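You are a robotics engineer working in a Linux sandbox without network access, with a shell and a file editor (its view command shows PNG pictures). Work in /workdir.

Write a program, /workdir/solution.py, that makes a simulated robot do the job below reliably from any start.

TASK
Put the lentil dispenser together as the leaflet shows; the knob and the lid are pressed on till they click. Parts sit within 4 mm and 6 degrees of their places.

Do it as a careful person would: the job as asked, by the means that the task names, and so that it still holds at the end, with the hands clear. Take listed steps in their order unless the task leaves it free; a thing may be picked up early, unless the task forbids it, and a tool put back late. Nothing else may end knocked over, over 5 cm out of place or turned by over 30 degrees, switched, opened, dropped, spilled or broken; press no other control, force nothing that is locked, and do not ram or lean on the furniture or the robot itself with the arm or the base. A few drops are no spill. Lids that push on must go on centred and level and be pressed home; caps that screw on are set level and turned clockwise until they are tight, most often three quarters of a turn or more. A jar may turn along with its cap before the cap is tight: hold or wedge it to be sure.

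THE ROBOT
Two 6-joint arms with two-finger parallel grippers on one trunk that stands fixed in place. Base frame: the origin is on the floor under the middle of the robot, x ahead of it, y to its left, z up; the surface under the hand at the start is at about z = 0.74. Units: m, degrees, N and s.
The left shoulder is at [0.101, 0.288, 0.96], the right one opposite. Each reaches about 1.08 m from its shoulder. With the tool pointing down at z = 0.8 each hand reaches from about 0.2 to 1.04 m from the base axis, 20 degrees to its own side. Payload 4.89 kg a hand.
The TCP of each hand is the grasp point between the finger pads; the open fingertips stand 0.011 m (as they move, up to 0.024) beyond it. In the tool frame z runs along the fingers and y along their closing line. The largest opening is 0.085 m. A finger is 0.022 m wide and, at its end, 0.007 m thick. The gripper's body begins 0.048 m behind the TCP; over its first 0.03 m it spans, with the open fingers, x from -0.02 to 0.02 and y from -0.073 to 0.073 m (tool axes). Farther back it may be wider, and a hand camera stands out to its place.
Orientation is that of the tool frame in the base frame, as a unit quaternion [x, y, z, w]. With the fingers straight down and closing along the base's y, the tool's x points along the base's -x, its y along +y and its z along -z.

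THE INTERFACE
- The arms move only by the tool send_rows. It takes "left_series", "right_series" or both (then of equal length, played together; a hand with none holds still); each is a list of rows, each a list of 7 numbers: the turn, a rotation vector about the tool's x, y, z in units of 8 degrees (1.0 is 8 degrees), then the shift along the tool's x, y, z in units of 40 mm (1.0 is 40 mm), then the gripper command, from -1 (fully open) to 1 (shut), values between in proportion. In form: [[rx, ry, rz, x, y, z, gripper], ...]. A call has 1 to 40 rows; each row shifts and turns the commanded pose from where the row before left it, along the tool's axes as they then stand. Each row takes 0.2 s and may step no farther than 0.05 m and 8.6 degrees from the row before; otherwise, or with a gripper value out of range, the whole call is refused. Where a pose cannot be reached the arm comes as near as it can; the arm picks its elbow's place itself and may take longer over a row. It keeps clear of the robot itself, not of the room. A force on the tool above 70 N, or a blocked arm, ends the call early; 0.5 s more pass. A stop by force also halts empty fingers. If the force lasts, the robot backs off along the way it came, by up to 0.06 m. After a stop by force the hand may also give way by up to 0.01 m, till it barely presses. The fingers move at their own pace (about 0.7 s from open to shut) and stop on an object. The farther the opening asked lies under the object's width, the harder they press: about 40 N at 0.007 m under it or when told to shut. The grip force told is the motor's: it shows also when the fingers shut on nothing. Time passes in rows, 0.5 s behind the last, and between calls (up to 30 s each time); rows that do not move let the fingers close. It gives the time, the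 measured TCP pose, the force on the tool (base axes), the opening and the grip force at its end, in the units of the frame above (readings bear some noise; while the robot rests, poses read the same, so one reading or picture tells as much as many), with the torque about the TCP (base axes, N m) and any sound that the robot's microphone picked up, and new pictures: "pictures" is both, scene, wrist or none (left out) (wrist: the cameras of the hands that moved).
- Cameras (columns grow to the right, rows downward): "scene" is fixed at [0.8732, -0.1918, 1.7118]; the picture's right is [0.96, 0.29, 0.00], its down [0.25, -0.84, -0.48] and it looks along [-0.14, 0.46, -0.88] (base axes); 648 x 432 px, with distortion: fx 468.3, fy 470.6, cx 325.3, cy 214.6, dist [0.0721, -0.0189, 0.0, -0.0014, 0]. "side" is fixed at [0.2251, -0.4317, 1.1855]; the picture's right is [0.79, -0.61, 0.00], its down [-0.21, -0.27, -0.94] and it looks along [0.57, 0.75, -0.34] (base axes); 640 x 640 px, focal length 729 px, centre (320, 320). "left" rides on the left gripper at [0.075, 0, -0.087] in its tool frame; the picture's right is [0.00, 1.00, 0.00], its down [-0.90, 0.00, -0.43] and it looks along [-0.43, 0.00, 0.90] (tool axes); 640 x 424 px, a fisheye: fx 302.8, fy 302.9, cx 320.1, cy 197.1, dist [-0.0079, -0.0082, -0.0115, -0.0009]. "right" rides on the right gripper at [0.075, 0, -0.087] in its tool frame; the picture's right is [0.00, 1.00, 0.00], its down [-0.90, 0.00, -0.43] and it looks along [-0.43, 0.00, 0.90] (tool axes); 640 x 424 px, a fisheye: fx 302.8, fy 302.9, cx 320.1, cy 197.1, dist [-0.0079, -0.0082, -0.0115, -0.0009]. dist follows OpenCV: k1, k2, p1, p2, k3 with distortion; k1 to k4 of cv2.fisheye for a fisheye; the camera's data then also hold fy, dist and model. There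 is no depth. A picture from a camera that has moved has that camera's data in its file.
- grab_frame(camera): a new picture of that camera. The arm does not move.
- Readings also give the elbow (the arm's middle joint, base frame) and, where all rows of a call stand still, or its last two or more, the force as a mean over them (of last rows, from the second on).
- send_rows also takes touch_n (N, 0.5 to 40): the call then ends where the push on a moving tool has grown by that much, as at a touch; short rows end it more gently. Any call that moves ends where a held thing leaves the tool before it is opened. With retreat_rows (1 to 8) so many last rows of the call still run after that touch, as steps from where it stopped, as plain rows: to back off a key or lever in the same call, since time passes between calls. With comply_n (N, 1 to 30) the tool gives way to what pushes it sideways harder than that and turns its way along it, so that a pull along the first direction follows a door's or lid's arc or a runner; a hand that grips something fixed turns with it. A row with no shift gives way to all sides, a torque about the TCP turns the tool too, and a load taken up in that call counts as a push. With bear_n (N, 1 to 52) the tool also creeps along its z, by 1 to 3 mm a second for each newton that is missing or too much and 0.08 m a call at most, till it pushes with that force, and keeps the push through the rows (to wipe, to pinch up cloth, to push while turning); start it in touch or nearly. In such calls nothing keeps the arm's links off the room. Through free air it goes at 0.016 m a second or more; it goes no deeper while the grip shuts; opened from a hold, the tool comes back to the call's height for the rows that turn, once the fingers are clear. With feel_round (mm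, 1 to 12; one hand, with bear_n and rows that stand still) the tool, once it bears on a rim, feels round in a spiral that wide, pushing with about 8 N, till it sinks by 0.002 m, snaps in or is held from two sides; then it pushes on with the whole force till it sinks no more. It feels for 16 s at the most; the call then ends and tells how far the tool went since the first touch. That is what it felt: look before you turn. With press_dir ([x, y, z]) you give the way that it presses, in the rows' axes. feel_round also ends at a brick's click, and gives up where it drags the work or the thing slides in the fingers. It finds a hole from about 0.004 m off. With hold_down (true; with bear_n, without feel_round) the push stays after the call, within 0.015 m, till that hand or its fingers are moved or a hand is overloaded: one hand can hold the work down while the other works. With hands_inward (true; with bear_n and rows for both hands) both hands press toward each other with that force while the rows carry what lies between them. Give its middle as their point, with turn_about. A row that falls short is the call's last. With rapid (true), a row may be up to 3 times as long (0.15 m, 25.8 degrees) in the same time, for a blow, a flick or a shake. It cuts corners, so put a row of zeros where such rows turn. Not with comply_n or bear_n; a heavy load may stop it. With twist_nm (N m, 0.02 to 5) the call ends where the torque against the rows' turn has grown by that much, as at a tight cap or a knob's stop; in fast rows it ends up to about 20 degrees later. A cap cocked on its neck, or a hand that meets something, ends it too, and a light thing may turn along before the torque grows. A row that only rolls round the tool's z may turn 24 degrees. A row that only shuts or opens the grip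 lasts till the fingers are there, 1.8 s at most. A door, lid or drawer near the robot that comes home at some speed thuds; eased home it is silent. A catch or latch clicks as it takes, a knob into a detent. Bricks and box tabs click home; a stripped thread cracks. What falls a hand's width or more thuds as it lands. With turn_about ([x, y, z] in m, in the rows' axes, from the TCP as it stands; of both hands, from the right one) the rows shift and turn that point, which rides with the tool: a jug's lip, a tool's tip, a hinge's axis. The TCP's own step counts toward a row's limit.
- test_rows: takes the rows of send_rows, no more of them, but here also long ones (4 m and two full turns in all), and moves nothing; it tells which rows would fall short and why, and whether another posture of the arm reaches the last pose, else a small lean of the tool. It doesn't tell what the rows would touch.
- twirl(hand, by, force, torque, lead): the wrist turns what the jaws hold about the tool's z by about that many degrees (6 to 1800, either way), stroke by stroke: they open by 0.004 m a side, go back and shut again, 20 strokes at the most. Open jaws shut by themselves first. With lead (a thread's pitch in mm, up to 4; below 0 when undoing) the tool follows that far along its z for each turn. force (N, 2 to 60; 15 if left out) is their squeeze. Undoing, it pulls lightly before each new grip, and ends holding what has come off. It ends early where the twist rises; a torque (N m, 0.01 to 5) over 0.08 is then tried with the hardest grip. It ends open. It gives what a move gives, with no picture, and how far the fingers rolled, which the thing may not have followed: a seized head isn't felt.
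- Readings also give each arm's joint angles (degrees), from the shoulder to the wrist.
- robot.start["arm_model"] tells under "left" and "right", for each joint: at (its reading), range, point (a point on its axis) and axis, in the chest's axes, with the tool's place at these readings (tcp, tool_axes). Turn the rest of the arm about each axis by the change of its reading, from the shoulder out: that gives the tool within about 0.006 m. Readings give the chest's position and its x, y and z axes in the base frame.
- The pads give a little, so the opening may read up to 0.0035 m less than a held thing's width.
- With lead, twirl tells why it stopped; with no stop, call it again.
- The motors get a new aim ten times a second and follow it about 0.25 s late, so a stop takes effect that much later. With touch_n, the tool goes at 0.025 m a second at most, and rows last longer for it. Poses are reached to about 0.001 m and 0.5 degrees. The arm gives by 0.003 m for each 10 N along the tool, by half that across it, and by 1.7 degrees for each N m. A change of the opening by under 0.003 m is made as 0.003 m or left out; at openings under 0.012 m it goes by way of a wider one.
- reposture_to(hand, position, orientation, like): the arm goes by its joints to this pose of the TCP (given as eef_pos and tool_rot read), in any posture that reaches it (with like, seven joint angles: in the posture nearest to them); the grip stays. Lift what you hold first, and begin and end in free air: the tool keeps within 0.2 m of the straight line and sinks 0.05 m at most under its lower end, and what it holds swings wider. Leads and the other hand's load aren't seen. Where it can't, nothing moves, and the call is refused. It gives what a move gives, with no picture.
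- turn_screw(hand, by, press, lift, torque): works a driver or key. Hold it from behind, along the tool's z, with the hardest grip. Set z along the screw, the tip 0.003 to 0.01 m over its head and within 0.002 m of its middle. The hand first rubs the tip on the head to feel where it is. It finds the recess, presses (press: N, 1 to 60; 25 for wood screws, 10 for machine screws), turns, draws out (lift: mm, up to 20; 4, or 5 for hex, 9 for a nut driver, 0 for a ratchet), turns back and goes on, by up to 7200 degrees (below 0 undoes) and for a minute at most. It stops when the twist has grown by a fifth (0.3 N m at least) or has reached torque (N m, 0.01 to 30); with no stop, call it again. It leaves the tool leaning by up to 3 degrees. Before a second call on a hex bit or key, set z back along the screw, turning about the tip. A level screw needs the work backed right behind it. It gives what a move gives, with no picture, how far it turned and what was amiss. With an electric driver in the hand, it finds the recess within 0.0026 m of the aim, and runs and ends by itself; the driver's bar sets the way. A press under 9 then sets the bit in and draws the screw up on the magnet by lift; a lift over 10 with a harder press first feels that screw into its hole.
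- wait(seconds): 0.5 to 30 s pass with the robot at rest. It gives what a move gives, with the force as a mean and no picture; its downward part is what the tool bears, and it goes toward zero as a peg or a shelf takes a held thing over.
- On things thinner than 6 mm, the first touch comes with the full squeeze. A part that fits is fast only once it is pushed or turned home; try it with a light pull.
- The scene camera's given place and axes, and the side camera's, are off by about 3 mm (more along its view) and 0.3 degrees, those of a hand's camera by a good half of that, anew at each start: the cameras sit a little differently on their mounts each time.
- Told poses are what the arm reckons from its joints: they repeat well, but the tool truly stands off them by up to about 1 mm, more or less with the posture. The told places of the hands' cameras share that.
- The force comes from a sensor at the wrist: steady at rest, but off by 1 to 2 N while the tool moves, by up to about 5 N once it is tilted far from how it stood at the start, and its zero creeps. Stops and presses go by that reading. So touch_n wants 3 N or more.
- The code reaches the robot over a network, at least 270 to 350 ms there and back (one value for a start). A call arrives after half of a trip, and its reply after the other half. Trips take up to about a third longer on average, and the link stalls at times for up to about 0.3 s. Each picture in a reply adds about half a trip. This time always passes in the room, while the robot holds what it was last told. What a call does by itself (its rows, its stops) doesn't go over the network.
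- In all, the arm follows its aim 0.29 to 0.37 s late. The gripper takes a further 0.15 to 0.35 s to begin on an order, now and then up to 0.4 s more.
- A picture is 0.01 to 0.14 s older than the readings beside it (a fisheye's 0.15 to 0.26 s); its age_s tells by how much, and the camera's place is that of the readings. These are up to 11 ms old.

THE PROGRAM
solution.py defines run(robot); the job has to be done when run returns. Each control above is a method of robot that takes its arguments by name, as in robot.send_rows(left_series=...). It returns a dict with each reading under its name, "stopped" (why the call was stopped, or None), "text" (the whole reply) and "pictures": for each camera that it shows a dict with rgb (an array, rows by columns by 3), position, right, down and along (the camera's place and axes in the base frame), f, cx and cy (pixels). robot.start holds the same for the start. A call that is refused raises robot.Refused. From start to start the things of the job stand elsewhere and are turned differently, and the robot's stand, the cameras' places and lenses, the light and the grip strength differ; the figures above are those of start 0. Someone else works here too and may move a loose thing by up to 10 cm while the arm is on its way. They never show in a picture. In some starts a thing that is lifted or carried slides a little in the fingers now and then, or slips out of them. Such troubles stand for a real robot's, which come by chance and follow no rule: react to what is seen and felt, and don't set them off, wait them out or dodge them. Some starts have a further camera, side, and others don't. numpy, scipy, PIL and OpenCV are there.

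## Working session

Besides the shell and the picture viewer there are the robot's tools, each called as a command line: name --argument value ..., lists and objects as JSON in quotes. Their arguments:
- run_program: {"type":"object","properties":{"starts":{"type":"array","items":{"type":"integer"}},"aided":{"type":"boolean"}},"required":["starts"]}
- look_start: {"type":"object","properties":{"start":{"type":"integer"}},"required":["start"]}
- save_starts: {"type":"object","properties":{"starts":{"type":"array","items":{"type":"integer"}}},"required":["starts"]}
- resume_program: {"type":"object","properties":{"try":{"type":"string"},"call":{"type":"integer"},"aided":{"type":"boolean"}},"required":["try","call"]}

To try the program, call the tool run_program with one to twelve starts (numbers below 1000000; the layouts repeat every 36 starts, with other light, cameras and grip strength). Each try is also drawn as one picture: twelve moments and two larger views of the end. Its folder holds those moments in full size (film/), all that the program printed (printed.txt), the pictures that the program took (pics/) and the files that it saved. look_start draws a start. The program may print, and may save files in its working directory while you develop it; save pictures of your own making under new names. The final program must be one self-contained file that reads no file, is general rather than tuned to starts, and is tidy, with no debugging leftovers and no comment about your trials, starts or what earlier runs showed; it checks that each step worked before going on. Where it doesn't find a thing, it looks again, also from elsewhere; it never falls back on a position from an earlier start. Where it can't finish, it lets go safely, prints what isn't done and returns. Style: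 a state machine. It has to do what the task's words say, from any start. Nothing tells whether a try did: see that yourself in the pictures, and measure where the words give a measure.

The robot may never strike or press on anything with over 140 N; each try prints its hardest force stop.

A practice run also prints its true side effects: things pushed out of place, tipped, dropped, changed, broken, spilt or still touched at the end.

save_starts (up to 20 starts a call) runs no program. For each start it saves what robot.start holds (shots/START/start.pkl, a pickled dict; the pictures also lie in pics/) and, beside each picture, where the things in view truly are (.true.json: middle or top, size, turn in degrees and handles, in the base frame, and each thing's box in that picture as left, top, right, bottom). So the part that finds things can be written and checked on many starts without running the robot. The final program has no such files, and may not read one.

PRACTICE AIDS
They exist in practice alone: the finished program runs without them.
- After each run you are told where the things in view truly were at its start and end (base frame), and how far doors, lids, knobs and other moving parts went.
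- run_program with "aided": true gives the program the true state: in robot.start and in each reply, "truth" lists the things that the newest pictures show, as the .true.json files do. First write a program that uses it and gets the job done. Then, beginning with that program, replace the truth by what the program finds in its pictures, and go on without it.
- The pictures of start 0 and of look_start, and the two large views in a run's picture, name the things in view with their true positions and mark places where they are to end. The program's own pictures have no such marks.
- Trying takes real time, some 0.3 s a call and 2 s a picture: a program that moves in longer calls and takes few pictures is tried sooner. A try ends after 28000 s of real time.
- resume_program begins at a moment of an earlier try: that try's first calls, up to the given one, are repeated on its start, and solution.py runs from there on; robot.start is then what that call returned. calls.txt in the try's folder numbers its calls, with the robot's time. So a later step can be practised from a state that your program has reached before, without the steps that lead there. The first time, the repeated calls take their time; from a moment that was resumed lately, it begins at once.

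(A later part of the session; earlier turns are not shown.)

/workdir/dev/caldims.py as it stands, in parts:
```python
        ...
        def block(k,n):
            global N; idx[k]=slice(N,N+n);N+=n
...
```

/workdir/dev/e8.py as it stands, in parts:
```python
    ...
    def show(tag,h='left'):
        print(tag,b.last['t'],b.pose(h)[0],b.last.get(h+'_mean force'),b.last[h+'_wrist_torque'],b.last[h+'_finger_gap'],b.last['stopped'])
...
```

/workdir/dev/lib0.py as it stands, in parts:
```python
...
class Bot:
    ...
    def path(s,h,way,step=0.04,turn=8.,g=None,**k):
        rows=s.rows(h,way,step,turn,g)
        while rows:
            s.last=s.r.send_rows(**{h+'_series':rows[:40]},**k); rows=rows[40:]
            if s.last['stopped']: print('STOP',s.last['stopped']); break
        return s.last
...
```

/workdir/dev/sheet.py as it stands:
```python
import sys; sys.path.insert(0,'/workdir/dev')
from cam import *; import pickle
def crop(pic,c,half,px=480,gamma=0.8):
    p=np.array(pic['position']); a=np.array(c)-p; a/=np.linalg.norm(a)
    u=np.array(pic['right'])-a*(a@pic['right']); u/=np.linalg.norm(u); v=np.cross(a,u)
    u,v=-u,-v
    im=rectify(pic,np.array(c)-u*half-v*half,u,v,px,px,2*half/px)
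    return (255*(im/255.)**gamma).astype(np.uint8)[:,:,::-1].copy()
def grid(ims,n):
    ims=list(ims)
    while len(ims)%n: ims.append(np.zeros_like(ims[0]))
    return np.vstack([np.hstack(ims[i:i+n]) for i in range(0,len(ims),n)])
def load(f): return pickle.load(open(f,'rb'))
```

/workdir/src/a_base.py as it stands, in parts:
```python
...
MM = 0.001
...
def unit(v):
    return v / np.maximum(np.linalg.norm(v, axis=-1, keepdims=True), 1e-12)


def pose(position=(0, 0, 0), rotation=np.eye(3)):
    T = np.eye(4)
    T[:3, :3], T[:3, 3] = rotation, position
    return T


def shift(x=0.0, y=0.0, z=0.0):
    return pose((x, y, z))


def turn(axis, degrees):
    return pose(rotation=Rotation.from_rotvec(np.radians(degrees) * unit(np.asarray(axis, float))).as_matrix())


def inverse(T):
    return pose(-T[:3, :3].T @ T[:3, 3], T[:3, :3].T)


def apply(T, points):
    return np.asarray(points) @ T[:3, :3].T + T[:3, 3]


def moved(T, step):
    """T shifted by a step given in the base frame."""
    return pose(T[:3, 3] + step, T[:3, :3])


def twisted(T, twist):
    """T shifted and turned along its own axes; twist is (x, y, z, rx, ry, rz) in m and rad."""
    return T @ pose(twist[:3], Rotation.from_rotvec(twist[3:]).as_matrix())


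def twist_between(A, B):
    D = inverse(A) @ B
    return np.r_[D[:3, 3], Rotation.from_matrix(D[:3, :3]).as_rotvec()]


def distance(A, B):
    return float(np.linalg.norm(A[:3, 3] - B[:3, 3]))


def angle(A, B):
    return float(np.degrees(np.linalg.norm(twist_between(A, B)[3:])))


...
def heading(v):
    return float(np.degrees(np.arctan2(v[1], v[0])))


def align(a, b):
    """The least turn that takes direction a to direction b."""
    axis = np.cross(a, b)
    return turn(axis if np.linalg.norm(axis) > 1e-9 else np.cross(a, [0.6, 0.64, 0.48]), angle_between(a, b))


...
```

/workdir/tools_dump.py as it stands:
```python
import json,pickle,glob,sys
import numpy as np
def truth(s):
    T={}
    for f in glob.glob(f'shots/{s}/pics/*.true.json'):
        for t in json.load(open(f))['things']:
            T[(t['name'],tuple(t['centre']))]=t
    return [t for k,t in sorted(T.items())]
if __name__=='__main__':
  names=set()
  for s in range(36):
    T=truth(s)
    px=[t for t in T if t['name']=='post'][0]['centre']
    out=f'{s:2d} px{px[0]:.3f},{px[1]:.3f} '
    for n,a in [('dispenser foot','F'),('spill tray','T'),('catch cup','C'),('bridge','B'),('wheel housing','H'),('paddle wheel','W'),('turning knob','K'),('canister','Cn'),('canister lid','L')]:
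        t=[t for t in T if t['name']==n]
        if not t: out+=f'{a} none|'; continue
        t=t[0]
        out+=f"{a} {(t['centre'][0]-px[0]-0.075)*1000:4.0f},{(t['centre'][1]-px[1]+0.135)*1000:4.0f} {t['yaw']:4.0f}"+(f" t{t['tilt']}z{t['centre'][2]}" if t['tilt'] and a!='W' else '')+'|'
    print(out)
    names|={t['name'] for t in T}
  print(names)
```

View /workdir/tmp/a.png

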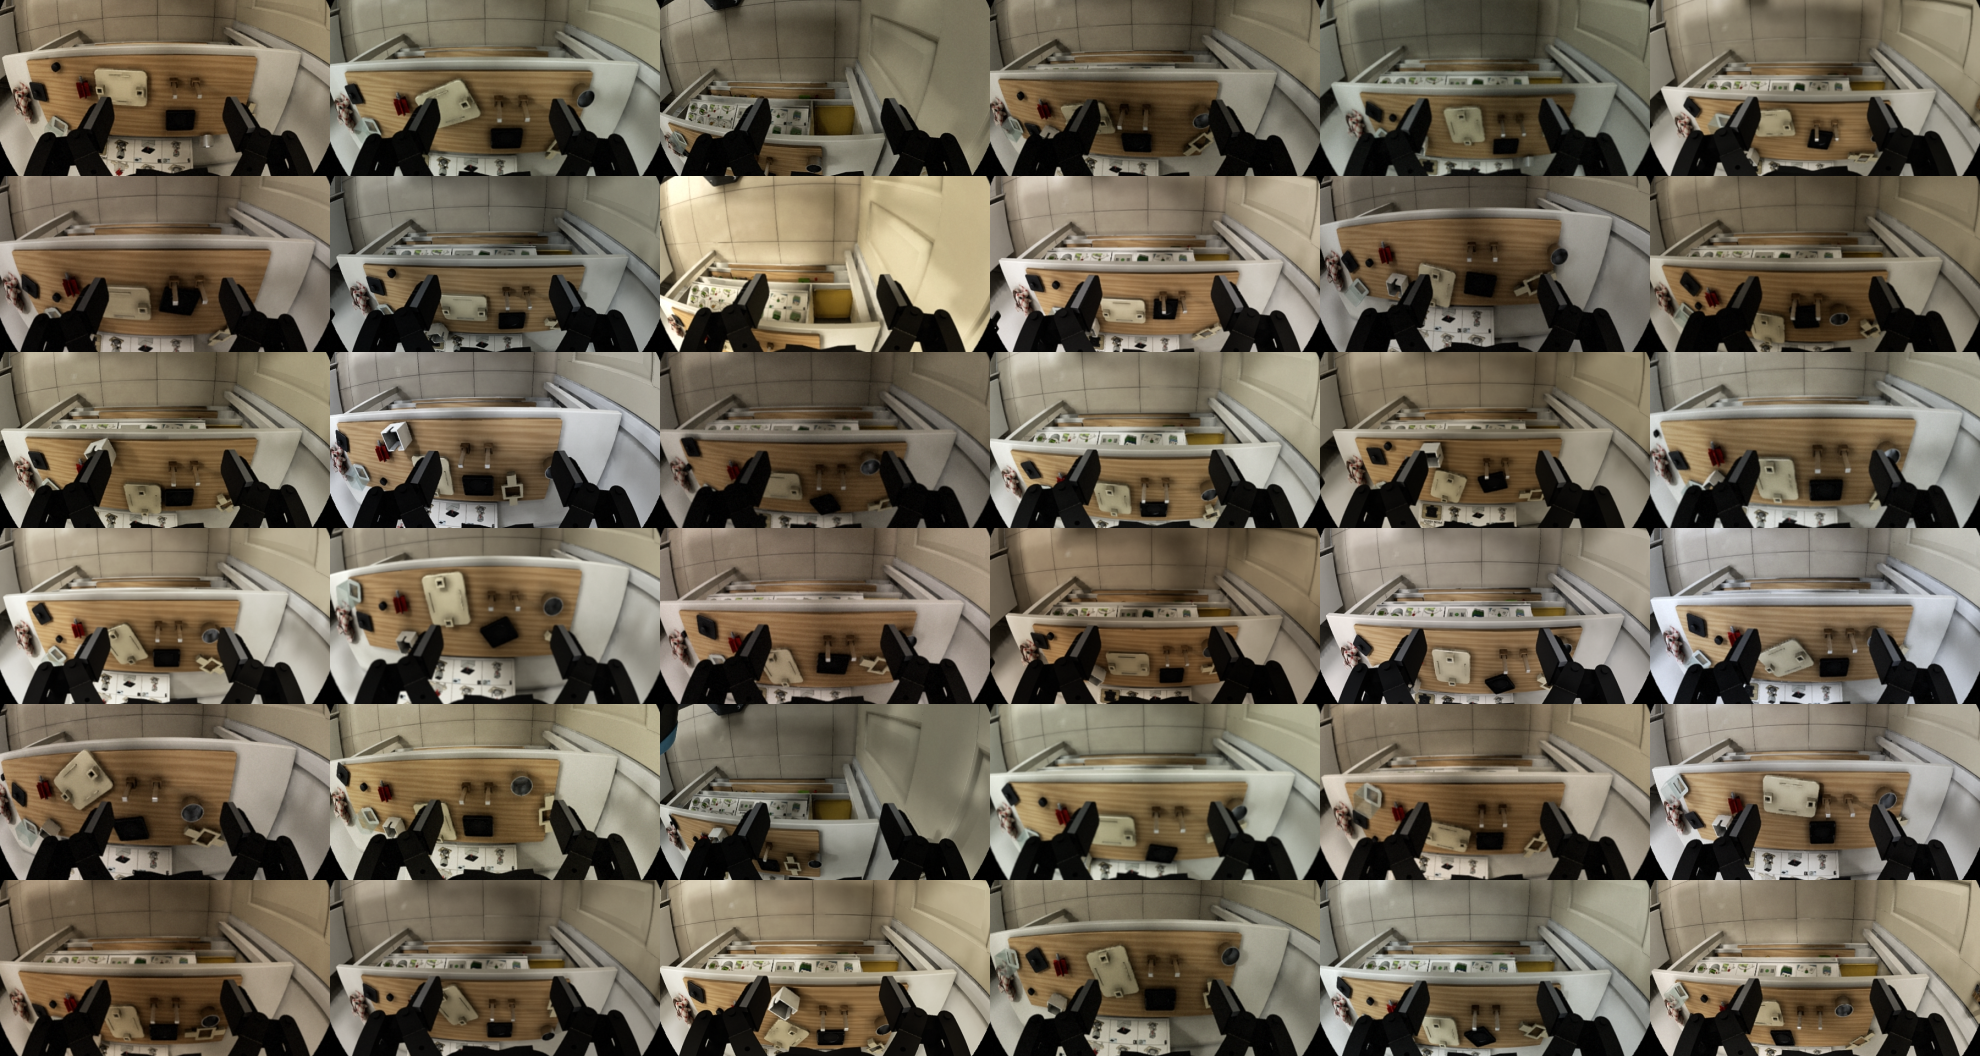

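```bash
cd /workdir; cat > src/c_arm.py <<'E'


# -------------------------------------------------------------------- arms

DOWN = pose(rotation=np.diag([-1.0, 1.0, -1.0]))
UPPER_ARM, FOREARM = 0.425, 0.392


class Trouble(Exception):
    """A step did not come off; the text says what was seen or felt."""


class Dropped(Trouble):
    pass


def tool_pose(position, yaw, lean=0.0):
    """The tool pointing down, its camera looking toward the heading yaw, its tip leaning on that way."""
    return pose(position) @ turn(Z, yaw) @ turn(Y, -lean) @ DOWN


def between(A, B, shares, laps=0):
    """Tool poses on the straight way from A to B, with lean and yaw changing evenly."""
    leans, yaws = [], []
    for T in (A, B):
        lean = align(-Z, T[:3, 2])
        leans.append(Rotation.from_matrix(lean[:3, :3]).as_rotvec())
        yaws.append(heading((lean.T @ T @ DOWN)[:3, 0]))
    s = np.asarray(shares)[:, None]
    yaw = yaws[0] + s * (wrapped(yaws[1] - yaws[0]) + 360 * laps)
    rotations = Rotation.from_rotvec((1 - s) * leans[0] + s * leans[1]) * Rotation.from_rotvec(np.radians(yaw) * Z)
    poses = np.tile(np.eye(4), (len(s), 1, 1))
    poses[:, :3, :3] = rotations.as_matrix() @ DOWN[:3, :3]
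    poses[:, :3, 3] = (1 - s) * A[:3, 3] + s * B[:3, 3]
    return poses


def strides(A, B, step, degrees, laps=0):
    """How many strides of at most this length and turn the way from A to B takes."""
    way = between(A, B, np.linspace(0, 1, 9), laps)
    turned = 8 * max(angle(a, b) for a, b in zip(way, way[1:]))
    return max(distance(A, B) / step, turned / degrees)


def line(A, B, step, degrees=5.0, laps=0):
    count = max(1, int(np.ceil(strides(A, B, step, degrees, laps))))
    return between(A, B, np.arange(1, count + 1) / count, laps)


def glide(A, B, step=0.04, laps=0):
    """Poses for the rows from A to B, starting and ending gently so that corners are not cut."""
    needed = strides(A, B, step, 8.0, laps)
    for count in range(1, 200):
        paces = np.minimum(1, 0.35 * np.minimum(np.arange(count) + 1, count - np.arange(count)))
        if paces.sum() >= needed:
            return between(A, B, np.cumsum(paces) / paces.sum(), laps)


@dataclass
class Posture:
    """What an arm needs for a batch of tool poses."""
    slack: np.ndarray           # reach to spare in m, below zero out of reach or beyond a joint's range
    roll: np.ndarray            # the last joint's angle
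    knuckles: np.ndarray        # the middles of the wrist joints and of the forearm


class Arm:
    def __init__(self, robot, side):
        self.robot, self.side = robot, side
        self.sign = 1 if side == 'left' else -1
        self.base = np.array([0.06, 0.42 * self.sign, 0.96])
        self.rest = tool_pose((0.5, 0.6 if side == 'left' else -0.3, 1.05), 0)
        self.mount = np.zeros(6)        # how the camera sits off its told place
        self.held = None
        self.read(robot.start)
        self.aim, self.opening = self.tool, self.gap

    def read(self, reply):
        def reading(name):
            return reply.get(f'{self.side}_{name}')

        self.tool = pose(reading('eef_pos'), Rotation.from_quat(reading('tool_rot')).as_matrix())
        self.gap = reading('finger_gap')
        mean = reading('mean force')
        self.force = np.array(reading('contact_force') if mean is None else mean, float)

    def posture(self, tools):
        """Inverse kinematics with the elbow up."""
        tools = np.reshape(tools, (-1, 4, 4))
        x, z = tools[:, :3, 0], tools[:, :3, 2]
        wrist = tools[:, :3, 3] - 0.242 * z
        reach = wrist - self.base
        pan = np.arctan2(reach[:, 1], reach[:, 0]) + self.sign * np.arcsin(0.134 / np.maximum(norm(reach[:, :2]), 0.2))
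        ahead = np.c_[np.cos(pan), np.sin(pan), np.zeros_like(pan)]
        across = np.cross(Z, ahead)
        link = unit(np.cross(z, across))
        inner = wrist - 0.1 * link
        span = np.hypot(dot(inner - self.base, ahead), inner[:, 2] - self.base[2])
        roll = np.degrees(np.arctan2(dot(np.cross(-link, x), z), dot(-link, x)))
        fine = (np.abs(roll) < 170) & (np.abs(dot(z, across)) < 0.85) & (z[:, 2] < 0.05) & (span > 0.25)
        slack = np.where(fine, UPPER_ARM + FOREARM - 0.008 - span, -1.0)
        forearm = inner + self.sign * 0.134 * across
        return Posture(slack, roll, np.stack([wrist, inner, forearm], axis=1))

    def rows(self, poses):
        rows, last = [], self.aim
        for T in poses:
            twist = twist_between(last, T)
            rows.append([*(np.degrees(twist[3:]) / 8), *(twist[:3] / 0.04), 1 - 2 * self.opening / OPEN])
            last = T
        return np.clip(rows, -4, 4).tolist()

    def note(self, reply, poses, free):
        """Takes in a reply and keeps the commanded pose in step with the robot's."""
        self.read(reply)
        self.aim = poses[-1]
        if reply['stopped'] or free and (distance(self.aim, self.tool) > 3 * MM or angle(self.aim, self.tool) > 1.5):
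            self.aim = self.tool
        elif free:
            self.aim = twisted(self.aim, 0.4 * twist_between(self.aim, self.tool))

    def follow(self, poses, free=True, **options):
        """Goes through the poses, a row each; tells whether a touch ended the way."""
        for first in range(0, len(poses), 40):
            last = first + 40 >= len(poses)
            reply = send({self: poses[first:first + 40]}, free and last, **options)
            if reply['stopped']:
                return True
        return False

    def set_gap(self, opening, rows=2):
        self.opening = float(np.clip(opening, 0, OPEN))
        self.follow([self.aim] * rows, free=False)


def send(ways, free, **options):
    """One call of send_rows for the given arms' poses; raises where it ends other than by a sought touch."""
    robot = next(iter(ways)).robot
    reply = robot.send_rows(**{f'{arm.side}_series': arm.rows(poses) for arm, poses in ways.items()}, **options)
    for arm, poses in ways.items():
        arm.note(reply, poses, free)
        arm.clicked = 'heard:' in reply['text'] and any(word in reply['text'].split('heard:')[1].split('\n')[0]
                                                        for word in ('snap', 'click'))
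    why = reply['stopped']
    if why and 'left the tool' in why:
        raise Dropped('the part left the fingers')
    if why and not ('as was asked' in why or 'feel_round' in options):
        raise Trouble(f'the arm was stopped: {why}')
    return reply
E
cat >> src/a_base.py <<'E'


def wrapped(degrees):
    return (degrees + 180) % 360 - 180
E
cat > src/e_world.py <<'E'


# ------------------------------------------------------ the room and its things

TABLE_Z, BOARD_Z = 0.74, 0.756
BOARD_SIZE = np.array([0.30, 0.77])


def clearance(arm, tool, gap, obstacles, load=None):
    """The room that the hand at this pose and opening, its wrist and its load's points have."""
    points = gripper_at(gap)[1]
    points = apply(tool, points if load is None else np.vstack([points, load]))
    return min(obstacles.room(points), obstacles.room(arm.posture(tool).knuckles[0], 0.1) - 0.065)


def route(arm, start, goal, gap, obstacles, load=None):
    """The legs (from, to, laps of yaw) of the lowest clear way between two tool poses, or None."""
    at_ends = [clearance(arm, T, gap, obstacles, load) - MM for T in (start, goal)]
    rolls = arm.posture([start, goal]).roll

    def clear(leg):
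        poses = line(*leg[:2], 15 * MM, laps=leg[2])
        posture = arm.posture([leg[0], *poses])
        if posture.slack[1:].min() < -4 * MM or np.abs(np.diff(posture.roll)).max() > 90:
            return False
        for T in poses[np.argsort(np.arange(len(poses)) % 4, kind='stable')]:
            wanted = min(15 * MM, *(room + 0.15 * max(0.0, distance(T, end) - 0.04) if room > 0
                                    else room for room, end in zip(at_ends, (start, goal))))
            if clearance(arm, T, gap, obstacles, load) < wanted:
                return False
        return True

    def via(T, height, pull):
        inward = unit((arm.base - T[:3, 3]) * (1, 1, 0))
        return moved(T, Z * max(0.0, height - T[2, 3]) + inward * pull)

    lowest = min(start[2, 3], goal[2, 3])
    for rise, pulls in sorted(product(np.arange(0, 0.4, 0.03), product((0, 0.04, 0.15), repeat=2)),
                              key=lambda option: option[0] + 2 * sum(option[1])):
        a, b = via(start, lowest + rise, pulls[0]), via(goal, lowest + rise, pulls[1])
        laps = (0, -1, 1) if abs(rolls[0] - rolls[1]) > 90 else (0,)
        across = next((leg for leg in ((a, b, k) for k in laps) if clear(leg)), None)
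        if across:
            ends = [leg for leg in ((start, a, 0), (b, goal, 0)) if distance(*leg[:2]) > 0]
            if all(map(clear, ends)):
                return [leg for leg in ((start, a, 0), across, (b, goal, 0)) if leg is across or distance(*leg[:2]) > 0]
    return None
E
cat > dev/g1.py <<'E'

import pickle
def room_blocks(B):
    lean=np.degrees(np.arctan2(0.144,0.265))
    b=(block(600,1400,-756,-16,x=110)+block(300,770,-16,0)+block(100,2000,-756,1000,x=410)+block(2000,100,-756,1000,y=690)
       +block(60,520,0,305,x=30).at(shift(0.168,0,-0.016)@turn(Y,lean))+block(300,900,0,90))
    return b.at(B)
CAMERA=pose((0.075,0,-0.0875),np.array([[0,1,0],[-0.9027,0,-0.4303],[-0.4303,0,0.9027]]).T)
def viewpoint(arm,target,dist,az,obstacles):
    for d,lean in sorted(product((0,20,-20,40,-40,60,-60,90,-90),(0,12,24,36)),key=lambda o:abs(o[0])+1.2*o[1]):
        T=tool_pose((0,0,0),az+d,lean)
        C=T@CAMERA
        T=moved(T,target-apply(C@turn(X,8),Z*dist))
        if arm.posture(T).slack[0]>0.005 and clearance(arm,T,OPEN,obstacles)>0.02: return T
def run(robot):
    tr=robot.start['truth']
    bd=[t for t in tr if t['name']=='dispenser board'][0]
    B=shift(bd['centre'][0],bd['centre'][1],BOARD_Z)
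    obs=room_blocks(B)
    L,R=Arm(robot,'left'),Arm(robot,'right')
    out=[]
    def go(arm,T):
        legs=route(arm,arm.aim,T,OPEN,obs)
        arm.follow([p for a,b,k in legs for p in glide(a,b,laps=k)]+[T])
        print(arm.side,T[:3,3].round(3),'err',(twist_between(T,arm.tool)*1000).round(1),len(legs))
    for arm,views in ((R,((-.29,-30),(-.29,20),(-.29,75))),(L,((-.12,-75),(-.05,-10),(0.03,70),(.3,70),(.3,0),(.28,-70)))):
        for y,az in views:
            T=viewpoint(arm,apply(B,(0.02,y,0)),0.31,az,obs)
            go(arm,T)
            r=robot.grab_frame(camera=arm.side)
            out.append(dict(side=arm.side,pic=r['pictures'][arm.side],gap=arm.gap,truth=r['truth'],tool=arm.tool))
        if arm is R: go(R,R.rest)
    pickle.dump(dict(views=out,start=robot.start),open('survey.pkl','wb'))
E
./build.sh dev/g1.py
```

```text
636 solution.py
```

run_program --starts '[0,15,17,26]' --aided true

```text
start 0: the program crashed; ended at 0 s after 1 calls; force stops 0; side effects: none; picture: runs/012_start0/film.png
truly, at the start (base frame, m): dispenser foot middle [0.718, 0.304, 0.772], turned 87.0 degrees; spill tray middle [0.839, 0.48, 0.762], turned -90.0 degrees; catch cup middle [0.939, 0.582, 0.77], turned 113.0 degrees; post middle [0.699, 0.455, 0.798], turned -90.0 degrees; post middle [0.699, 0.515, 0.798], turned -90.0 degrees; bridge middle [0.855, 0.714, 0.759], turned -13.0 degrees; wheel housing middle [0.894, 0.176, 0.787], turned 110.0 degrees; paddle wheel middle [0.713, 0.185, 0.775], turned -90.0 degrees; canister middle [0.898, 0.011, 0.794], turned 58.0 degrees; turning knob middle [0.648, 0.092, 0.766], turned -94.0 degrees; canister lid middle [0.745, -0.038, 0.769], turned 175.0 degrees; checked napkin middle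 [0.82, -0.192, 0.761], its own corners [[0.827, -0.147, 0.741], [0.717, -0.17, 0.742], [0.845, -0.2, 0.78], [0.909, -0.246, 0.741]], 27% lying open; dispenser board middle [0.774, 0.32, 0.758], turned -90.0 degrees
truly, at the end (base frame, m): dispenser foot middle [0.718, 0.304, 0.772], turned 87.0 degrees; spill tray middle [0.839, 0.48, 0.762], turned -90.0 degrees; catch cup middle [0.939, 0.582, 0.77], turned 113.0 degrees; post middle [0.699, 0.455, 0.798], turned -90.0 degrees; post middle [0.699, 0.515, 0.798], turned -90.0 degrees; bridge middle [0.855, 0.714, 0.759], turned -13.0 degrees; wheel housing middle [0.894, 0.176, 0.787], turned 110.0 degrees; paddle wheel middle [0.713, 0.185, 0.775], turned -90.0 degrees; canister middle [0.898, 0.011, 0.794], turned 58.0 degrees; turning knob middle [0.648, 0.092, 0.766], turned -94.0 degrees; canister lid middle [0.745, -0.038, 0.769], turned 175.0 degrees; checked napkin middle [0.82, -0.192, 0.761], its own corners [[0.827, -0.147, 0.741], [0.717, -0.17, 0.742], [0.845, -0.2, 0.78], [0.909, -0.246, 0.741]], 27% lying open; dispenser board middle [0.774, 0.32, 0.758], turned -90.0 degrees
Traceback (most recent call last):
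  File "solution.py", line 632, in run
    go(arm,T)
    ~~^^^^^^^
  File "solution.py", line 627, in go
    arm.follow([p for a,b,k in legs for p in glide(a,b,laps=k)]+[T])
    ~~~~~~~~~~^^^^^^^^^^^^^^^^^^^^^^^^^^^^^^^^^^^^^^^^^^^^^^^^^^^^^^
  File "solution.py", line 533, in follow
    reply = send({self: poses[first:first + 40]}, free and last, **options)
  File "solution.py", line 546, in send
    reply = robot.send_rows(**{f'{arm.side}_series': arm.rows(poses) for arm, poses in ways.items()}, **options)
Refused: -1.0023529411764702 is not a number from -1 to 1

start 15: the program crashed; ended at 0 s after 0 calls; force stops 0; side effects: none; picture: runs/012_start15/film.png
truly, at the start (base frame, m): dispenser foot middle [0.785, 0.346, 0.772], turned -3.0 degrees; spill tray middle [0.839, 0.48, 0.762], turned -90.0 degrees; catch cup middle [0.73, 0.648, 0.777], turned -40.0 degrees; post middle [0.699, 0.455, 0.798], turned -90.0 degrees; post middle [0.699, 0.515, 0.798], turned -90.0 degrees; bridge middle [0.893, 0.701, 0.759], turned -156.0 degrees; wheel housing middle [0.98, -0.02, 0.768], turned -161.0 degrees; paddle wheel middle [0.713, 0.185, 0.775], turned -90.0 degrees; canister middle [0.801, 0.071, 0.794], turned 95.0 degrees; turning knob middle [0.887, 0.078, 0.766], turned 88.0 degrees; canister lid middle [0.696, 0.03, 0.769], turned -73.0 degrees; checked napkin middle [0.82, -0.192, 0.761], its own corners [[0.827, -0.147, 0.741], [0.717, -0.17, 0.742], [0.845, -0.2, 0.78], [0.909, -0.246, 0.741]], 27% lying open
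truly, at the end (base frame, m): dispenser foot middle [0.785, 0.346, 0.772], turned -3.0 degrees; spill tray middle [0.839, 0.48, 0.762], turned -90.0 degrees; catch cup middle [0.73, 0.648, 0.777], turned -40.0 degrees; post middle [0.699, 0.455, 0.798], turned -90.0 degrees; post middle [0.699, 0.515, 0.798], turned -90.0 degrees; bridge middle [0.893, 0.701, 0.759], turned -156.0 degrees; wheel housing middle [0.98, -0.02, 0.768], turned -161.0 degrees; paddle wheel middle [0.713, 0.185, 0.775], turned -90.0 degrees; canister middle [0.801, 0.071, 0.794], turned 95.0 degrees; turning knob middle [0.887, 0.078, 0.766], turned 88.0 degrees; canister lid middle [0.696, 0.03, 0.769], turned -73.0 degrees; checked napkin middle [0.82, -0.192, 0.761], its own corners [[0.827, -0.147, 0.741], [0.717, -0.17, 0.742], [0.845, -0.2, 0.78], [0.909, -0.246, 0.741]], 27% lying open
Traceback (most recent call last):
  File "solution.py", line 620, in run
    bd=[t for t in tr if t['name']=='dispenser board'][0]
       ~~~~~~~~~~~~~~~~~~~~~~~~~~~~~~~~~~~~~~~~~~~~~~~^^^
IndexError: list index out of range

start 17: the program crashed; ended at 0 s after 1 calls; force stops 0; side effects: none; picture: runs/012_start17/film.png
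truly, at the start (base frame, m): dispenser foot middle [0.85, 0.341, 0.772], turned 2.0 degrees; spill tray middle [0.889, 0.48, 0.762], turned -90.0 degrees; catch cup middle [0.754, 0.626, 0.777], turned 150.0 degrees; post middle [0.749, 0.455, 0.798], turned -90.0 degrees; post middle [0.749, 0.515, 0.798], turned -90.0 degrees; bridge middle [0.916, 0.655, 0.766], turned -13.0 degrees; wheel housing middle [0.863, 0.154, 0.787], turned -144.0 degrees; paddle wheel middle [0.763, 0.185, 0.775], turned -90.0 degrees; canister middle [0.941, 0.021, 0.794], turned -10.0 degrees; turning knob middle [0.719, -0.126, 0.75], turned 39.0 degrees; canister lid middle [0.816, -0.021, 0.769], turned -80.0 degrees; dispenser board middle [0.824, 0.32, 0.758], turned -90.0 degrees
truly, at the end (base frame, m): dispenser foot middle [0.85, 0.341, 0.772], turned 2.0 degrees; spill tray middle [0.889, 0.48, 0.762], turned -90.0 degrees; catch cup middle [0.754, 0.626, 0.777], turned 150.0 degrees; post middle [0.749, 0.455, 0.798], turned -90.0 degrees; post middle [0.749, 0.515, 0.798], turned -90.0 degrees; bridge middle [0.916, 0.655, 0.766], turned -13.0 degrees; wheel housing middle [0.863, 0.154, 0.787], turned -144.0 degrees; paddle wheel middle [0.763, 0.185, 0.775], turned -90.0 degrees; canister middle [0.941, 0.021, 0.794], turned -10.0 degrees; turning knob middle [0.719, -0.126, 0.75], turned 39.0 degrees; canister lid middle [0.816, -0.021, 0.769], turned -80.0 degrees; dispenser board middle [0.824, 0.32, 0.758], turned -90.0 degrees
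Traceback (most recent call last):
  File "solution.py", line 632, in run
    go(arm,T)
    ~~^^^^^^^
  File "solution.py", line 627, in go
    arm.follow([p for a,b,k in legs for p in glide(a,b,laps=k)]+[T])
    ~~~~~~~~~~^^^^^^^^^^^^^^^^^^^^^^^^^^^^^^^^^^^^^^^^^^^^^^^^^^^^^^
  File "solution.py", line 533, in follow
    reply = send({self: poses[first:first + 40]}, free and last, **options)
  File "solution.py", line 546, in send
    reply = robot.send_rows(**{f'{arm.side}_series': arm.rows(poses) for arm, poses in ways.items()}, **options)
Refused: -1.004705882352941 is not a number from -1 to 1

start 26: the program crashed; ended at 0 s after 0 calls; force stops 0; side effects: none; picture: runs/012_start26/film.png
truly, at the start (base frame, m): dispenser foot middle [0.774, 0.32, 0.772], turned -90.0 degrees; spill tray middle [0.839, 0.48, 0.762], turned -90.0 degrees; catch cup middle [0.757, 0.689, 0.777], turned -109.0 degrees; post middle [0.699, 0.455, 0.798], turned -90.0 degrees; post middle [0.699, 0.515, 0.798], turned -90.0 degrees; bridge middle [0.813, 0.593, 0.766], turned -178.0 degrees; wheel housing middle [0.661, 0.306, 0.787], turned -173.0 degrees; paddle wheel middle [0.713, 0.185, 0.775], turned -90.0 degrees; canister middle [0.902, 0.005, 0.794], turned -93.0 degrees; turning knob middle [0.746, 0.089, 0.766], turned -160.0 degrees; canister lid middle [0.672, -0.074, 0.766], turned -89.0 degrees; door middle [0.2, 0.972, 0.999], turned to 0.0 degrees (shut 0.0, open 100.0); door lever middle [0.489, 0.972, 1.021], turned to -0.0 degrees (shut 0.0, open 40.0)
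truly, at the end (base frame, m): dispenser foot middle [0.774, 0.32, 0.772], turned -90.0 degrees; spill tray middle [0.839, 0.48, 0.762], turned -90.0 degrees; catch cup middle [0.757, 0.689, 0.777], turned -109.0 degrees; post middle [0.699, 0.455, 0.798], turned -90.0 degrees; post middle [0.699, 0.515, 0.798], turned -90.0 degrees; bridge middle [0.813, 0.593, 0.766], turned -178.0 degrees; wheel housing middle [0.661, 0.306, 0.787], turned -173.0 degrees; paddle wheel middle [0.713, 0.185, 0.775], turned -90.0 degrees; canister middle [0.902, 0.005, 0.794], turned -93.0 degrees; turning knob middle [0.746, 0.089, 0.766], turned -160.0 degrees; canister lid middle [0.672, -0.074, 0.766], turned -89.0 degrees; door middle [0.2, 0.972, 0.999], turned to 0.0 degrees (shut 0.0, open 100.0); door lever middle [0.489, 0.972, 1.021], turned to -0.0 degrees (shut 0.0, open 40.0)
truly, parts that move: door turns from 0 (shut) to 100 (open) degrees: 0 at the start, 0 to 0 on the way, 0 at the end; door lever turns from 0 (shut) to 40 (open) degrees: -0 at the start, -0 to -0 on the way, -0 at the end
Traceback (most recent call last):
  File "solution.py", line 620, in run
    bd=[t for t in tr if t['name']=='dispenser board'][0]
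       ~~~~~~~~~~~~~~~~~~~~~~~~~~~~~~~~~~~~~~~~~~~~~~~^^^
IndexError: list index out of range
```

```bash
cd /workdir; sed -i 's/self.aim, self.opening = self.tool, self.gap$/self.aim, self.opening = self.tool, OPEN/' src/c_arm.py
cat > src/d_vision.py <<'E'


# ------------------------------------------------------------------ vision

TABLE_Z, BOARD_Z = 0.74, 0.756
BOARD_SIZE = np.array([0.30, 0.77])
CAMERA = pose((0.075, 0, -0.0875), turn(Y, -25.49)[:3, :3] @ turn(Z, 90)[:3, :3])     # in the tool frame


class View:
    """A picture with its camera's place and, for a hand camera, the hand as it then stood."""

    def __init__(self, picture, arm=None):
        self.picture, self.arm = picture, arm
        axes = np.array([picture['right'], picture['down'], picture['along']], float).T
        self.told = pose(picture['position'], Rotation.from_matrix(axes).as_matrix())
        self.image = cv2.GaussianBlur(picture['rgb'].astype(np.float32), (0, 0), 0.7)
        self.tool = self.told @ inverse(CAMERA)
        self.fingers = gripper_at(arm.gap)[2] if arm else None

    @property
    def camera(self):
        return twisted(self.told, self.arm.mount) if self.arm else self.told

    def pixels(self, q):
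        """Where points given in the camera's frame show."""
        picture = self.picture
        k = picture.get('dist', np.zeros(5))
        off_axis = np.maximum(norm(q[..., :2]), 1e-9)
        t = np.arctan2(off_axis, q[..., 2])
        if picture.get('model') == 'fisheye':
            t = np.where(t < 1.08, t, 1.3)
            r = t * (1 + t ** 2 * (k[0] + t ** 2 * (k[1] + t ** 2 * (k[2] + t ** 2 * k[3])))) + 9 * (t > 1.2)
        else:
            r = np.tan(np.minimum(t, 0.9))
            r = r * (1 + r ** 2 * (k[0] + r ** 2 * k[1]))
        focal = (picture['f'], picture.get('fy', picture['f']))
        return q[..., :2] * (r / off_axis)[..., None] * focal + (picture['cx'], picture['cy'])

    def project(self, points):
        return self.pixels(apply(inverse(self.camera), points))

    def framed(self, pixels, border=5):
        height, width = self.image.shape[:2]
        return ((pixels > border) & (pixels < (width - border, height - border))).all(-1)

    def sample(self, pixels, image=None):
        pixels = pixels.astype(np.float32)
        return cv2.remap(self.image if image is None else image, pixels[..., 0], pixels[..., 1], cv2.INTER_LINEAR)

    def open_pixels(self):
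        """A mask of the pixels that the hand's own fingers do not cover."""
        mask = np.ones(self.image.shape[:2], np.uint8)
        if self.arm:
            shares = np.linspace(0, 1, 6)[:, None]
            for triangle in apply(self.tool, self.fingers.triangles):
                rim = np.vstack([a + shares * (b - a) for a, b in zip(triangle, np.roll(triangle, 1, 0))])
                rim = self.project(rim)
                if np.abs(rim).max() < 2000:
                    cv2.fillPoly(mask, [rim.round().astype(np.int32)], 0)
        return cv2.erode(mask, np.ones((7, 7), np.uint8), borderValue=0)

    def plan(self, corner, size, cell, height):
        """The picture as seen from above on a level plane (rows along x), and where that is valid."""
        x, y = np.meshgrid(*(c + cell * np.arange(n) for c, n in zip(corner, size)), indexing='ij')
        pixels = self.project(np.stack([x, y, np.full_like(x, height)], -1))
        return self.sample(pixels), self.sample(pixels, self.open_pixels()).astype(np.float32)


def warmth(rgb):
    return (rgb[..., 0] - rgb[..., 2]) / (rgb[..., 0] + rgb[..., 2] + 12)


def find_board(views):
    """The board's pose, as the rectangle that is warmer in colour than what lies round it, and by how much."""
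    corner, cell, size = np.array([0.3, -0.6]), 5 * MM, (200, 360)
    inner = np.round(BOARD_SIZE / cell).astype(int) // 2 * 2 + 1
    contrast, weight = 0, 1e-6
    for view in views:
        rgb, valid = view.plan(corner, size, cell, BOARD_Z)
        layers = np.dstack([warmth(rgb) * valid, valid])
        core, whole, wide = (cv2.boxFilter(layers, -1, tuple(inner[::-1] + extra), normalize=False,
                                           borderType=cv2.BORDER_CONSTANT) for extra in (-10, 0, 10))
        rim, surround = whole - core, wide - whole
        seen = np.minimum(rim[..., 1], surround[..., 1])
        contrast += seen * (rim[..., 0] / (rim[..., 1] + 1) - surround[..., 0] / (surround[..., 1] + 1))
        weight += seen
    score = contrast / (weight + 1000)
    best = np.unravel_index(score.argmax(), size)
    return shift(*(corner + cell * np.array(best)), BOARD_Z), float(score[best])
E
python3 - <<'E'
s=open('/workdir/src/e_world.py').read()
s=s.replace("TABLE_Z, BOARD_Z = 0.74, 0.756\nBOARD_SIZE = np.array([0.30, 0.77])\n\n\n","")
open('/workdir/src/e_world.py','w').write(s)
s=open('/workdir/dev/g1.py').read()
s=s.replace("CAMERA=pose((0.075,0,-0.0875),np.array([[0,1,0],[-0.9027,0,-0.4303],[-0.4303,0,0.9027]]).T)\n","")
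a=s.index("    tr=robot.start"); b=s.index("    out=[]")
s=s[:a]+"""    L,R=Arm(robot,'left'),Arm(robot,'right')
    B,sc=find_board([View(p,dict(left=L,right=R).get(k)) for k,p in robot.start['pictures'].items()])
    obs=room_blocks(B)
"""+s[b:]
s=s.replace("        print(arm.side,T[:3,3].round(3),'err',(twist_between(T,arm.tool)*1000).round(1),len(legs))","        log.append((twist_between(T,arm.tool)*1000).round(1))").replace("    out=[]","    out=[];log=[]").replace("start=robot.start)","start=robot.start,log=log)")
open('/workdir/dev/g1.py','w').write(s)
E
./build.sh dev/g1.py; cat > tmp/t1.py <<'E'
import sys,pickle,time; sys.path[:0]=['/workdir/tmp','/workdir/dev']
from prog import *
from tools_dump import truth
print(CAMERA.round(4))
class Rb: pass
for s in range(36):
    r=Rb(); r.start=pickle.load(open(f'/workdir/shots/{s}/start.pkl','rb'))
    L,R=Arm(r,'left'),Arm(r,'right'); t=time.time()
    V=[View(p,dict(left=L,right=R).get(k)) for k,p in r.start['pictures'].items()]
    B,sc=find_board(V)
    px=min([t['centre'] for t in truth(s) if t['name']=='post'],key=lambda c:c[1])
    print(s,(1000*(B[:2,3]-[px[0]+.075,px[1]-.135])).round(),round(sc,2),round(time.time()-t,2),end=' | ')
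print(twist_between(V[2].tool,L.tool))
m=V[2].open_pixels(); im=V[2].picture['rgb'][:,:,::-1].copy(); im[m==0,1]=120; cv2.imwrite('tmp/a.png',im)
E
python3 tmp/t1.py
```

```text
719 solution.py
[[ 0.     -0.9027 -0.4304  0.075 ]
 [ 1.      0.      0.      0.    ]
 [ 0.     -0.4304  0.9027 -0.0875]
 [ 0.      0.      0.      1.    ]]
0 [-4. -5.] 0.15 0.1 | 1 [ 1. -5.] 0.14 0.08 | 2 [-9.  0.] 0.14 0.07 | 3 [-4. -5.] 0.16 0.07 | 4 [-4. -5.] 0.17 0.07 | 5 [-4.  0.] 0.14 0.07 | 6 [  1. -10.] 0.14 0.07 | 7 [ -4. -15.] 0.14 0.08 | 8 [-4. -5.] 0.12 0.07 | 9 [  1. -15.] 0.14 0.08 | 10 [ 6. -5.] 0.14 0.07 | 11 [-4. -5.] 0.16 0.07 | 12 [-5. -9.] 0.13 0.07 | 13 [-2. -5.] 0.12 0.08 | 14 [-4. -5.] 0.13 0.07 | 15 [-4.  0.] 0.14 0.08 | 16 [-2. -6.] 0.15 0.08 | 17 [-4. -5.] 0.14 0.07 | 18 [-4. -5.] 0.15 0.07 | 19 [-4. -5.] 0.13 0.08 | 20 [ -4. -10.] 0.14 0.07 | 21 [2. 2.] 0.16 0.07 | 22 [ 1. -5.] 0.11 0.07 | 23 [-4. -5.] 0.15 0.07 | 24 [-4. -5.] 0.13 0.07 | 25 [-4. -7.] 0.13 0.07 | 26 [-9. -5.] 0.15 0.08 | 27 [-4. -5.] 0.11 0.08 | 28 [-4. -5.] 0.14 0.07 | 29 [1. 0.] 0.14 0.07 | 30 [1. 0.] 0.16 0.07 | 31 [-4.  0.] 0.14 0.07 | 32 [-4. -5.] 0.13 0.07 | 33 [-4.  0.] 0.15 0.07 | 34 [-4. -5.] 0.14 0.07 | 35 [-8. -1.] 0.12 0.08 | [-9.25338681e-04  3.41208042e-04  1.77913543e-04 -4.73562785e-04
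 -2.88945576e-04  4.19147442e-06]
```

View /workdir/tmp/a.png

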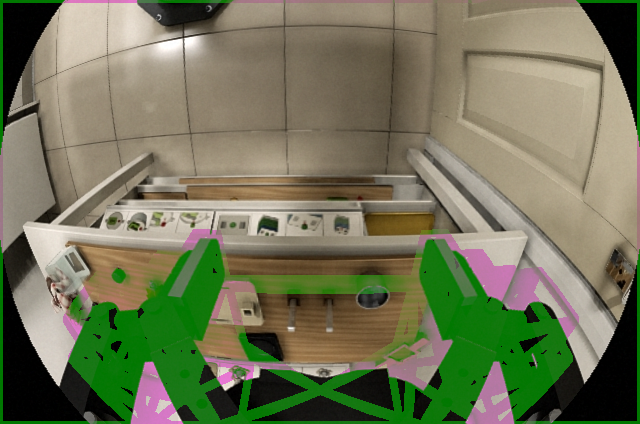

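```bash
cd /workdir; python3 - <<'E'
s=open('/workdir/src/d_vision.py').read()
a=s.index("    def open_pixels(self):"); b=s.index("    def plan(self")
s=s[:a]+s[b:]
s=s.replace("        self.fingers = gripper_at(arm.gap)[2] if arm else None\n","""        self.open = np.ones(self.image.shape[:2], np.float32)     # zero where the hand's own fingers show
        if arm:
            self.mask_fingers()

    def mask_fingers(self):
        height, width = self.open.shape
        grid = np.stack(np.meshgrid(np.arange(2, width, 4), np.arange(2, height, 4)), -1)
        grid = grid - (self.picture['cx'], self.picture['cy'])
        angles = np.linspace(0, 1.07, 50)
        radii = self.pixels(np.c_[np.sin(angles), 0 * angles, np.cos(angles)])[:, 0] - self.picture['cx']
        t = np.interp(norm(grid), radii, angles)[..., None]
        rays = np.concatenate([unit(grid) * np.sin(t), np.cos(t)], -1).reshape(-1, 3)
        eye = twisted(CAMERA, self.arm.mount)
        covered = gripper_at(self.arm.gap)[2].hides(eye[:3, 3], apply(eye, rays)).reshape(grid.shape[:2])
        mask = cv2.resize(np.float32(~covered), (width, height), interpolation=cv2.INTER_NEAREST)
        self.open = cv2.erode(mask, np.ones((7, 7), np.uint8))
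""")
s=s.replace("self.sample(pixels, self.open_pixels()).astype(np.float32)","self.sample(pixels, self.open) * self.framed(pixels)")
s=s.replace("""            t = np.where(t < 1.08, t, 1.3)
            r = t * (1 + t ** 2 * (k[0] + t ** 2 * (k[1] + t ** 2 * (k[2] + t ** 2 * k[3])))) + 9 * (t > 1.2)
""","""            r = np.where(t < 1.08, t * (1 + t ** 2 * (k[0] + t ** 2 * (k[1] + t ** 2 * (k[2] + t ** 2 * k[3])))), 9)
""")
open('/workdir/src/d_vision.py','w').write(s)
s=open('/workdir/src/b_shapes.py').read()
a=s.index("    body = (block(40, 146"); b=s.index("def gripper_at")
s=s[:a]+'''    palm = block(40, 146, -95, -48) + drum(38, -142, -64)
    camera = block(46, 44, -124, -76, x=81) + block(30, 30, -142, -110, x=50) + block(30, 30, -155, -125, x=-50)
    wrist = drum(45, -300, -142)
    points = np.vstack([pads.surface(4 * MM), links.surface(8 * MM), (palm + camera).surface(12 * MM),
                        wrist.surface(25 * MM)])
    return pads + links + palm + camera + wrist, points, (pads + links + palm).mesh()


'''+s[b:]
open('/workdir/src/b_shapes.py','w').write(s)
E
./build.sh dev/g1.py; sed -i 's/^m=V.*//' tmp/t1.py; cat >> tmp/t1.py <<'E'
from sheet import load,grid
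ims=[]
for f in ['housing_in','knob_in','lid_in','can_in','bridge_in','housing_0']:
    d=load(f'/workdir/runs/005_start9/{f}.pkl'); L.gap=d['read']['left_finger_gap']; v=View(d['pic'],L)
    im=(255*(v.picture['rgb'][:,:,::-1]/255.)**.6).astype(np.uint8); c,_=cv2.findContours(np.uint8(v.open),cv2.RETR_LIST,cv2.CHAIN_APPROX_NONE); cv2.drawContours(im,c,-1,(0,255,0),1); ims.append(im)
cv2.imwrite('tmp/a.png',grid(ims,3))
E
python3 tmp/t1.py | tail -3 | cut -c1-700
```

```text
722 solution.py
 [ 0.      0.      0.      1.    ]]
0 [-4. -5.] 0.15 0.11 | 1 [ 1. -5.] 0.14 0.08 | 2 [-9. -5.] 0.15 0.07 | 3 [-4. -5.] 0.16 0.06 | 4 [-4. -5.] 0.17 0.06 | 5 [-4.  0.] 0.14 0.06 | 6 [  1. -10.] 0.14 0.06 | 7 [ -9. -15.] 0.14 0.06 | 8 [-4. -5.] 0.12 0.05 | 9 [  1. -10.] 0.14 0.06 | 10 [ 1. -5.] 0.14 0.06 | 11 [-4. -5.] 0.16 0.05 | 12 [-5. -9.] 0.13 0.05 | 13 [-2. -5.] 0.12 0.05 | 14 [-4. -5.] 0.13 0.06 | 15 [-4.  0.] 0.14 0.06 | 16 [-2. -6.] 0.15 0.06 | 17 [-4. -5.] 0.14 0.05 | 18 [-4.  0.] 0.15 0.05 | 19 [-4. -5.] 0.14 0.06 | 20 [ -4. -10.] 0.14 0.06 | 21 [2. 2.] 0.16 0.06 | 22 [ 1. -5.] 0.11 0.06 | 23 [-4. -5.] 0.15 0.06 | 24 [-4. -5.] 0.13 0.06 | 25 [-4. -7.] 0.13 0.06 | 26 [-9. -5.] 0.15 0.06 | 27 [-4. -5.] 0.11 0.06 | 28 [
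 -2.88945576e-04  4.19147442e-06]
```

View /workdir/tmp/a.png

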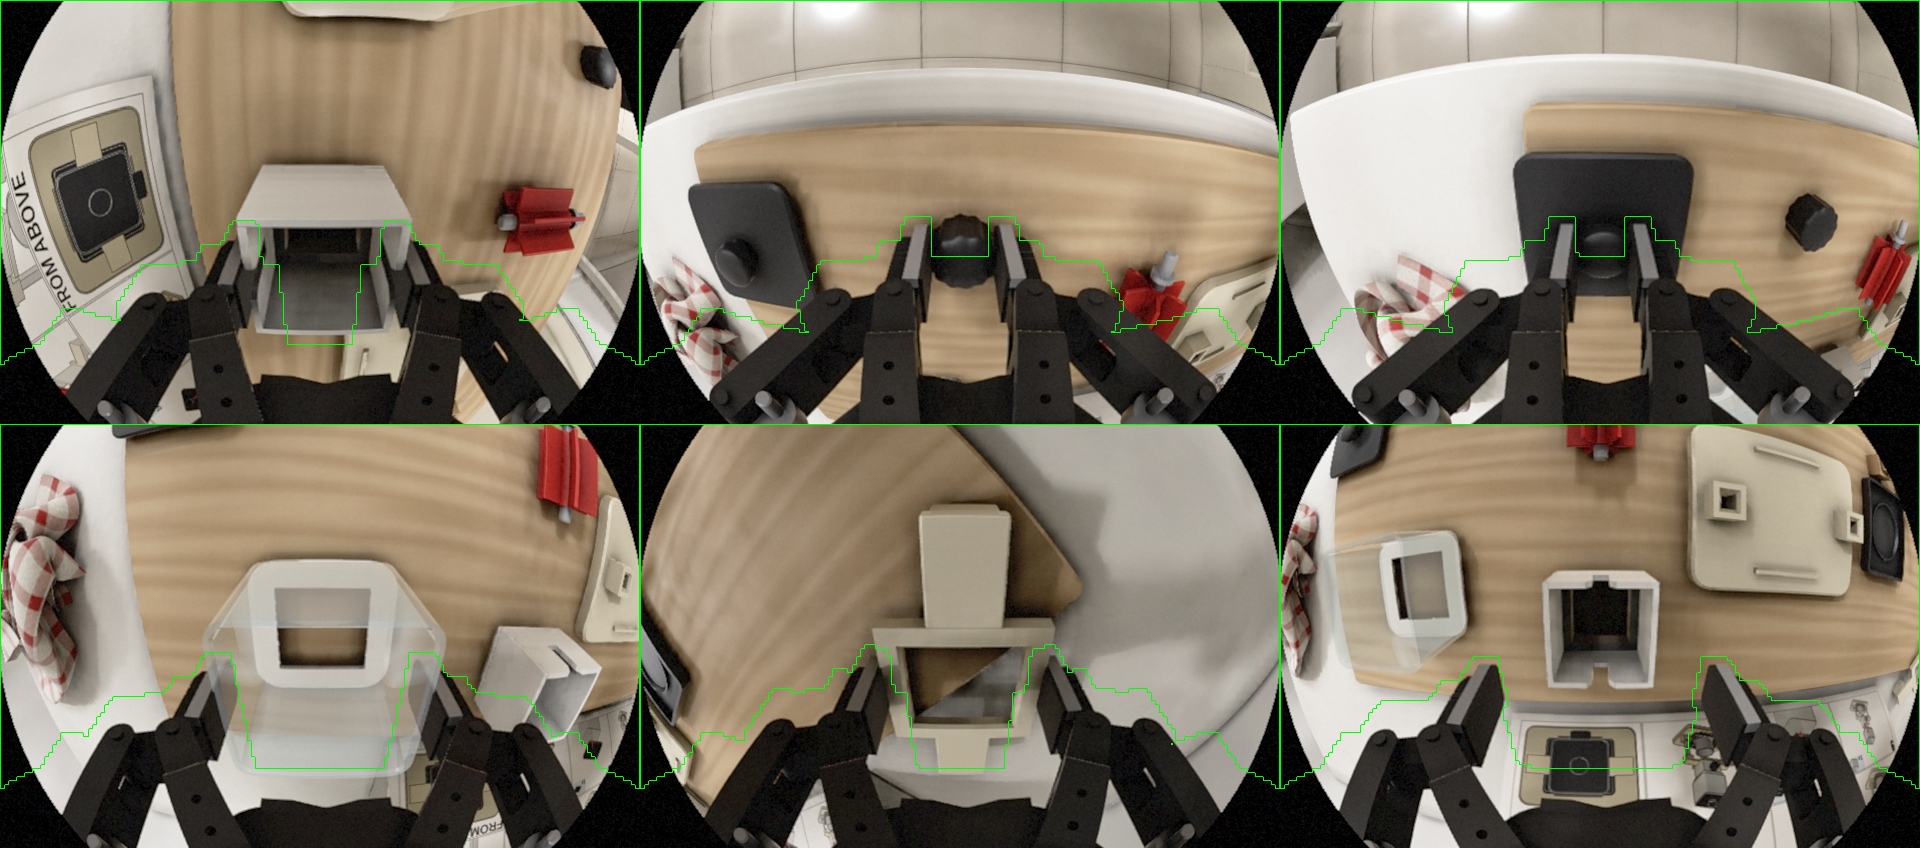

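```bash
cd /workdir; python3 - <<'E'
s=open('/workdir/src/b_shapes.py').read()
a=s.index("def tip_reach"); b=s.index("def gripper_at")
s=s[:a]+'''def finger_swing(gap):
    """The angle of the parallel links that carry a finger."""
    return np.degrees(np.arcsin((gap / MM / 2 - 5) / 57.15))


def tip_reach(gap):
    """How far the fingertips stand beyond the TCP: they swing forward as they close."""
    return (57.15 * np.cos(np.radians(finger_swing(gap))) - 32.1) * MM


@lru_cache(maxsize=None)
def gripper(gap_mm):
    """The gripper at this opening, in the tool frame: its blocks, points all over it, and its mesh."""
    h, e, swing = gap_mm / 2, tip_reach(gap_mm * MM) / MM, turn(X, -finger_swing(gap_mm * MM))
    pads = pair(block(22, 8, e - 38, e, y=h + 4))
    links = pair(block(16, 13, e - 50, e - 18, y=h + 8.5) + block(26, 28, e - 60, e - 42, y=h + 17)
                 + block(39, 13, -6, 63).at(shift(0, 12.7 * MM, -79 * MM) @ swing)
                 + block(28, 13, -12, 63).at(shift(0, 30.6 * MM, -86 * MM) @ swing))
    palm = block(40, 76, -95, -60) + drum(38, -142, -68)
    drive = pair(block(28, 36, -100, -70, y=55))
    camera = block(46, 44, -124, -76, x=81) + block(30, 30, -142, -110, x=50) + block(30, 30, -155, -125, x=-50)
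    wrist = drum(45, -300, -142)
    points = np.vstack([pads.surface(4 * MM), links.surface(8 * MM), (palm + drive + camera).surface(12 * MM),
                        wrist.surface(25 * MM)])
    return pads + links + palm + drive + camera + wrist, points, (pads + links + palm + drive).mesh()


'''+s[b:]
open('/workdir/src/b_shapes.py','w').write(s)
s=open('/workdir/src/d_vision.py').read()
s=s.replace("np.ones((7, 7), np.uint8)","np.ones((3, 3), np.uint8)")
open('/workdir/src/d_vision.py','w').write(s)
E
./build.sh dev/g1.py; sed -i 's/range(36)/range(1)/; s/ims.append(im)/ims.append(im[170:])/' tmp/t1.py; python3 tmp/t1.py >/dev/null
```

```text
729 solution.py
```

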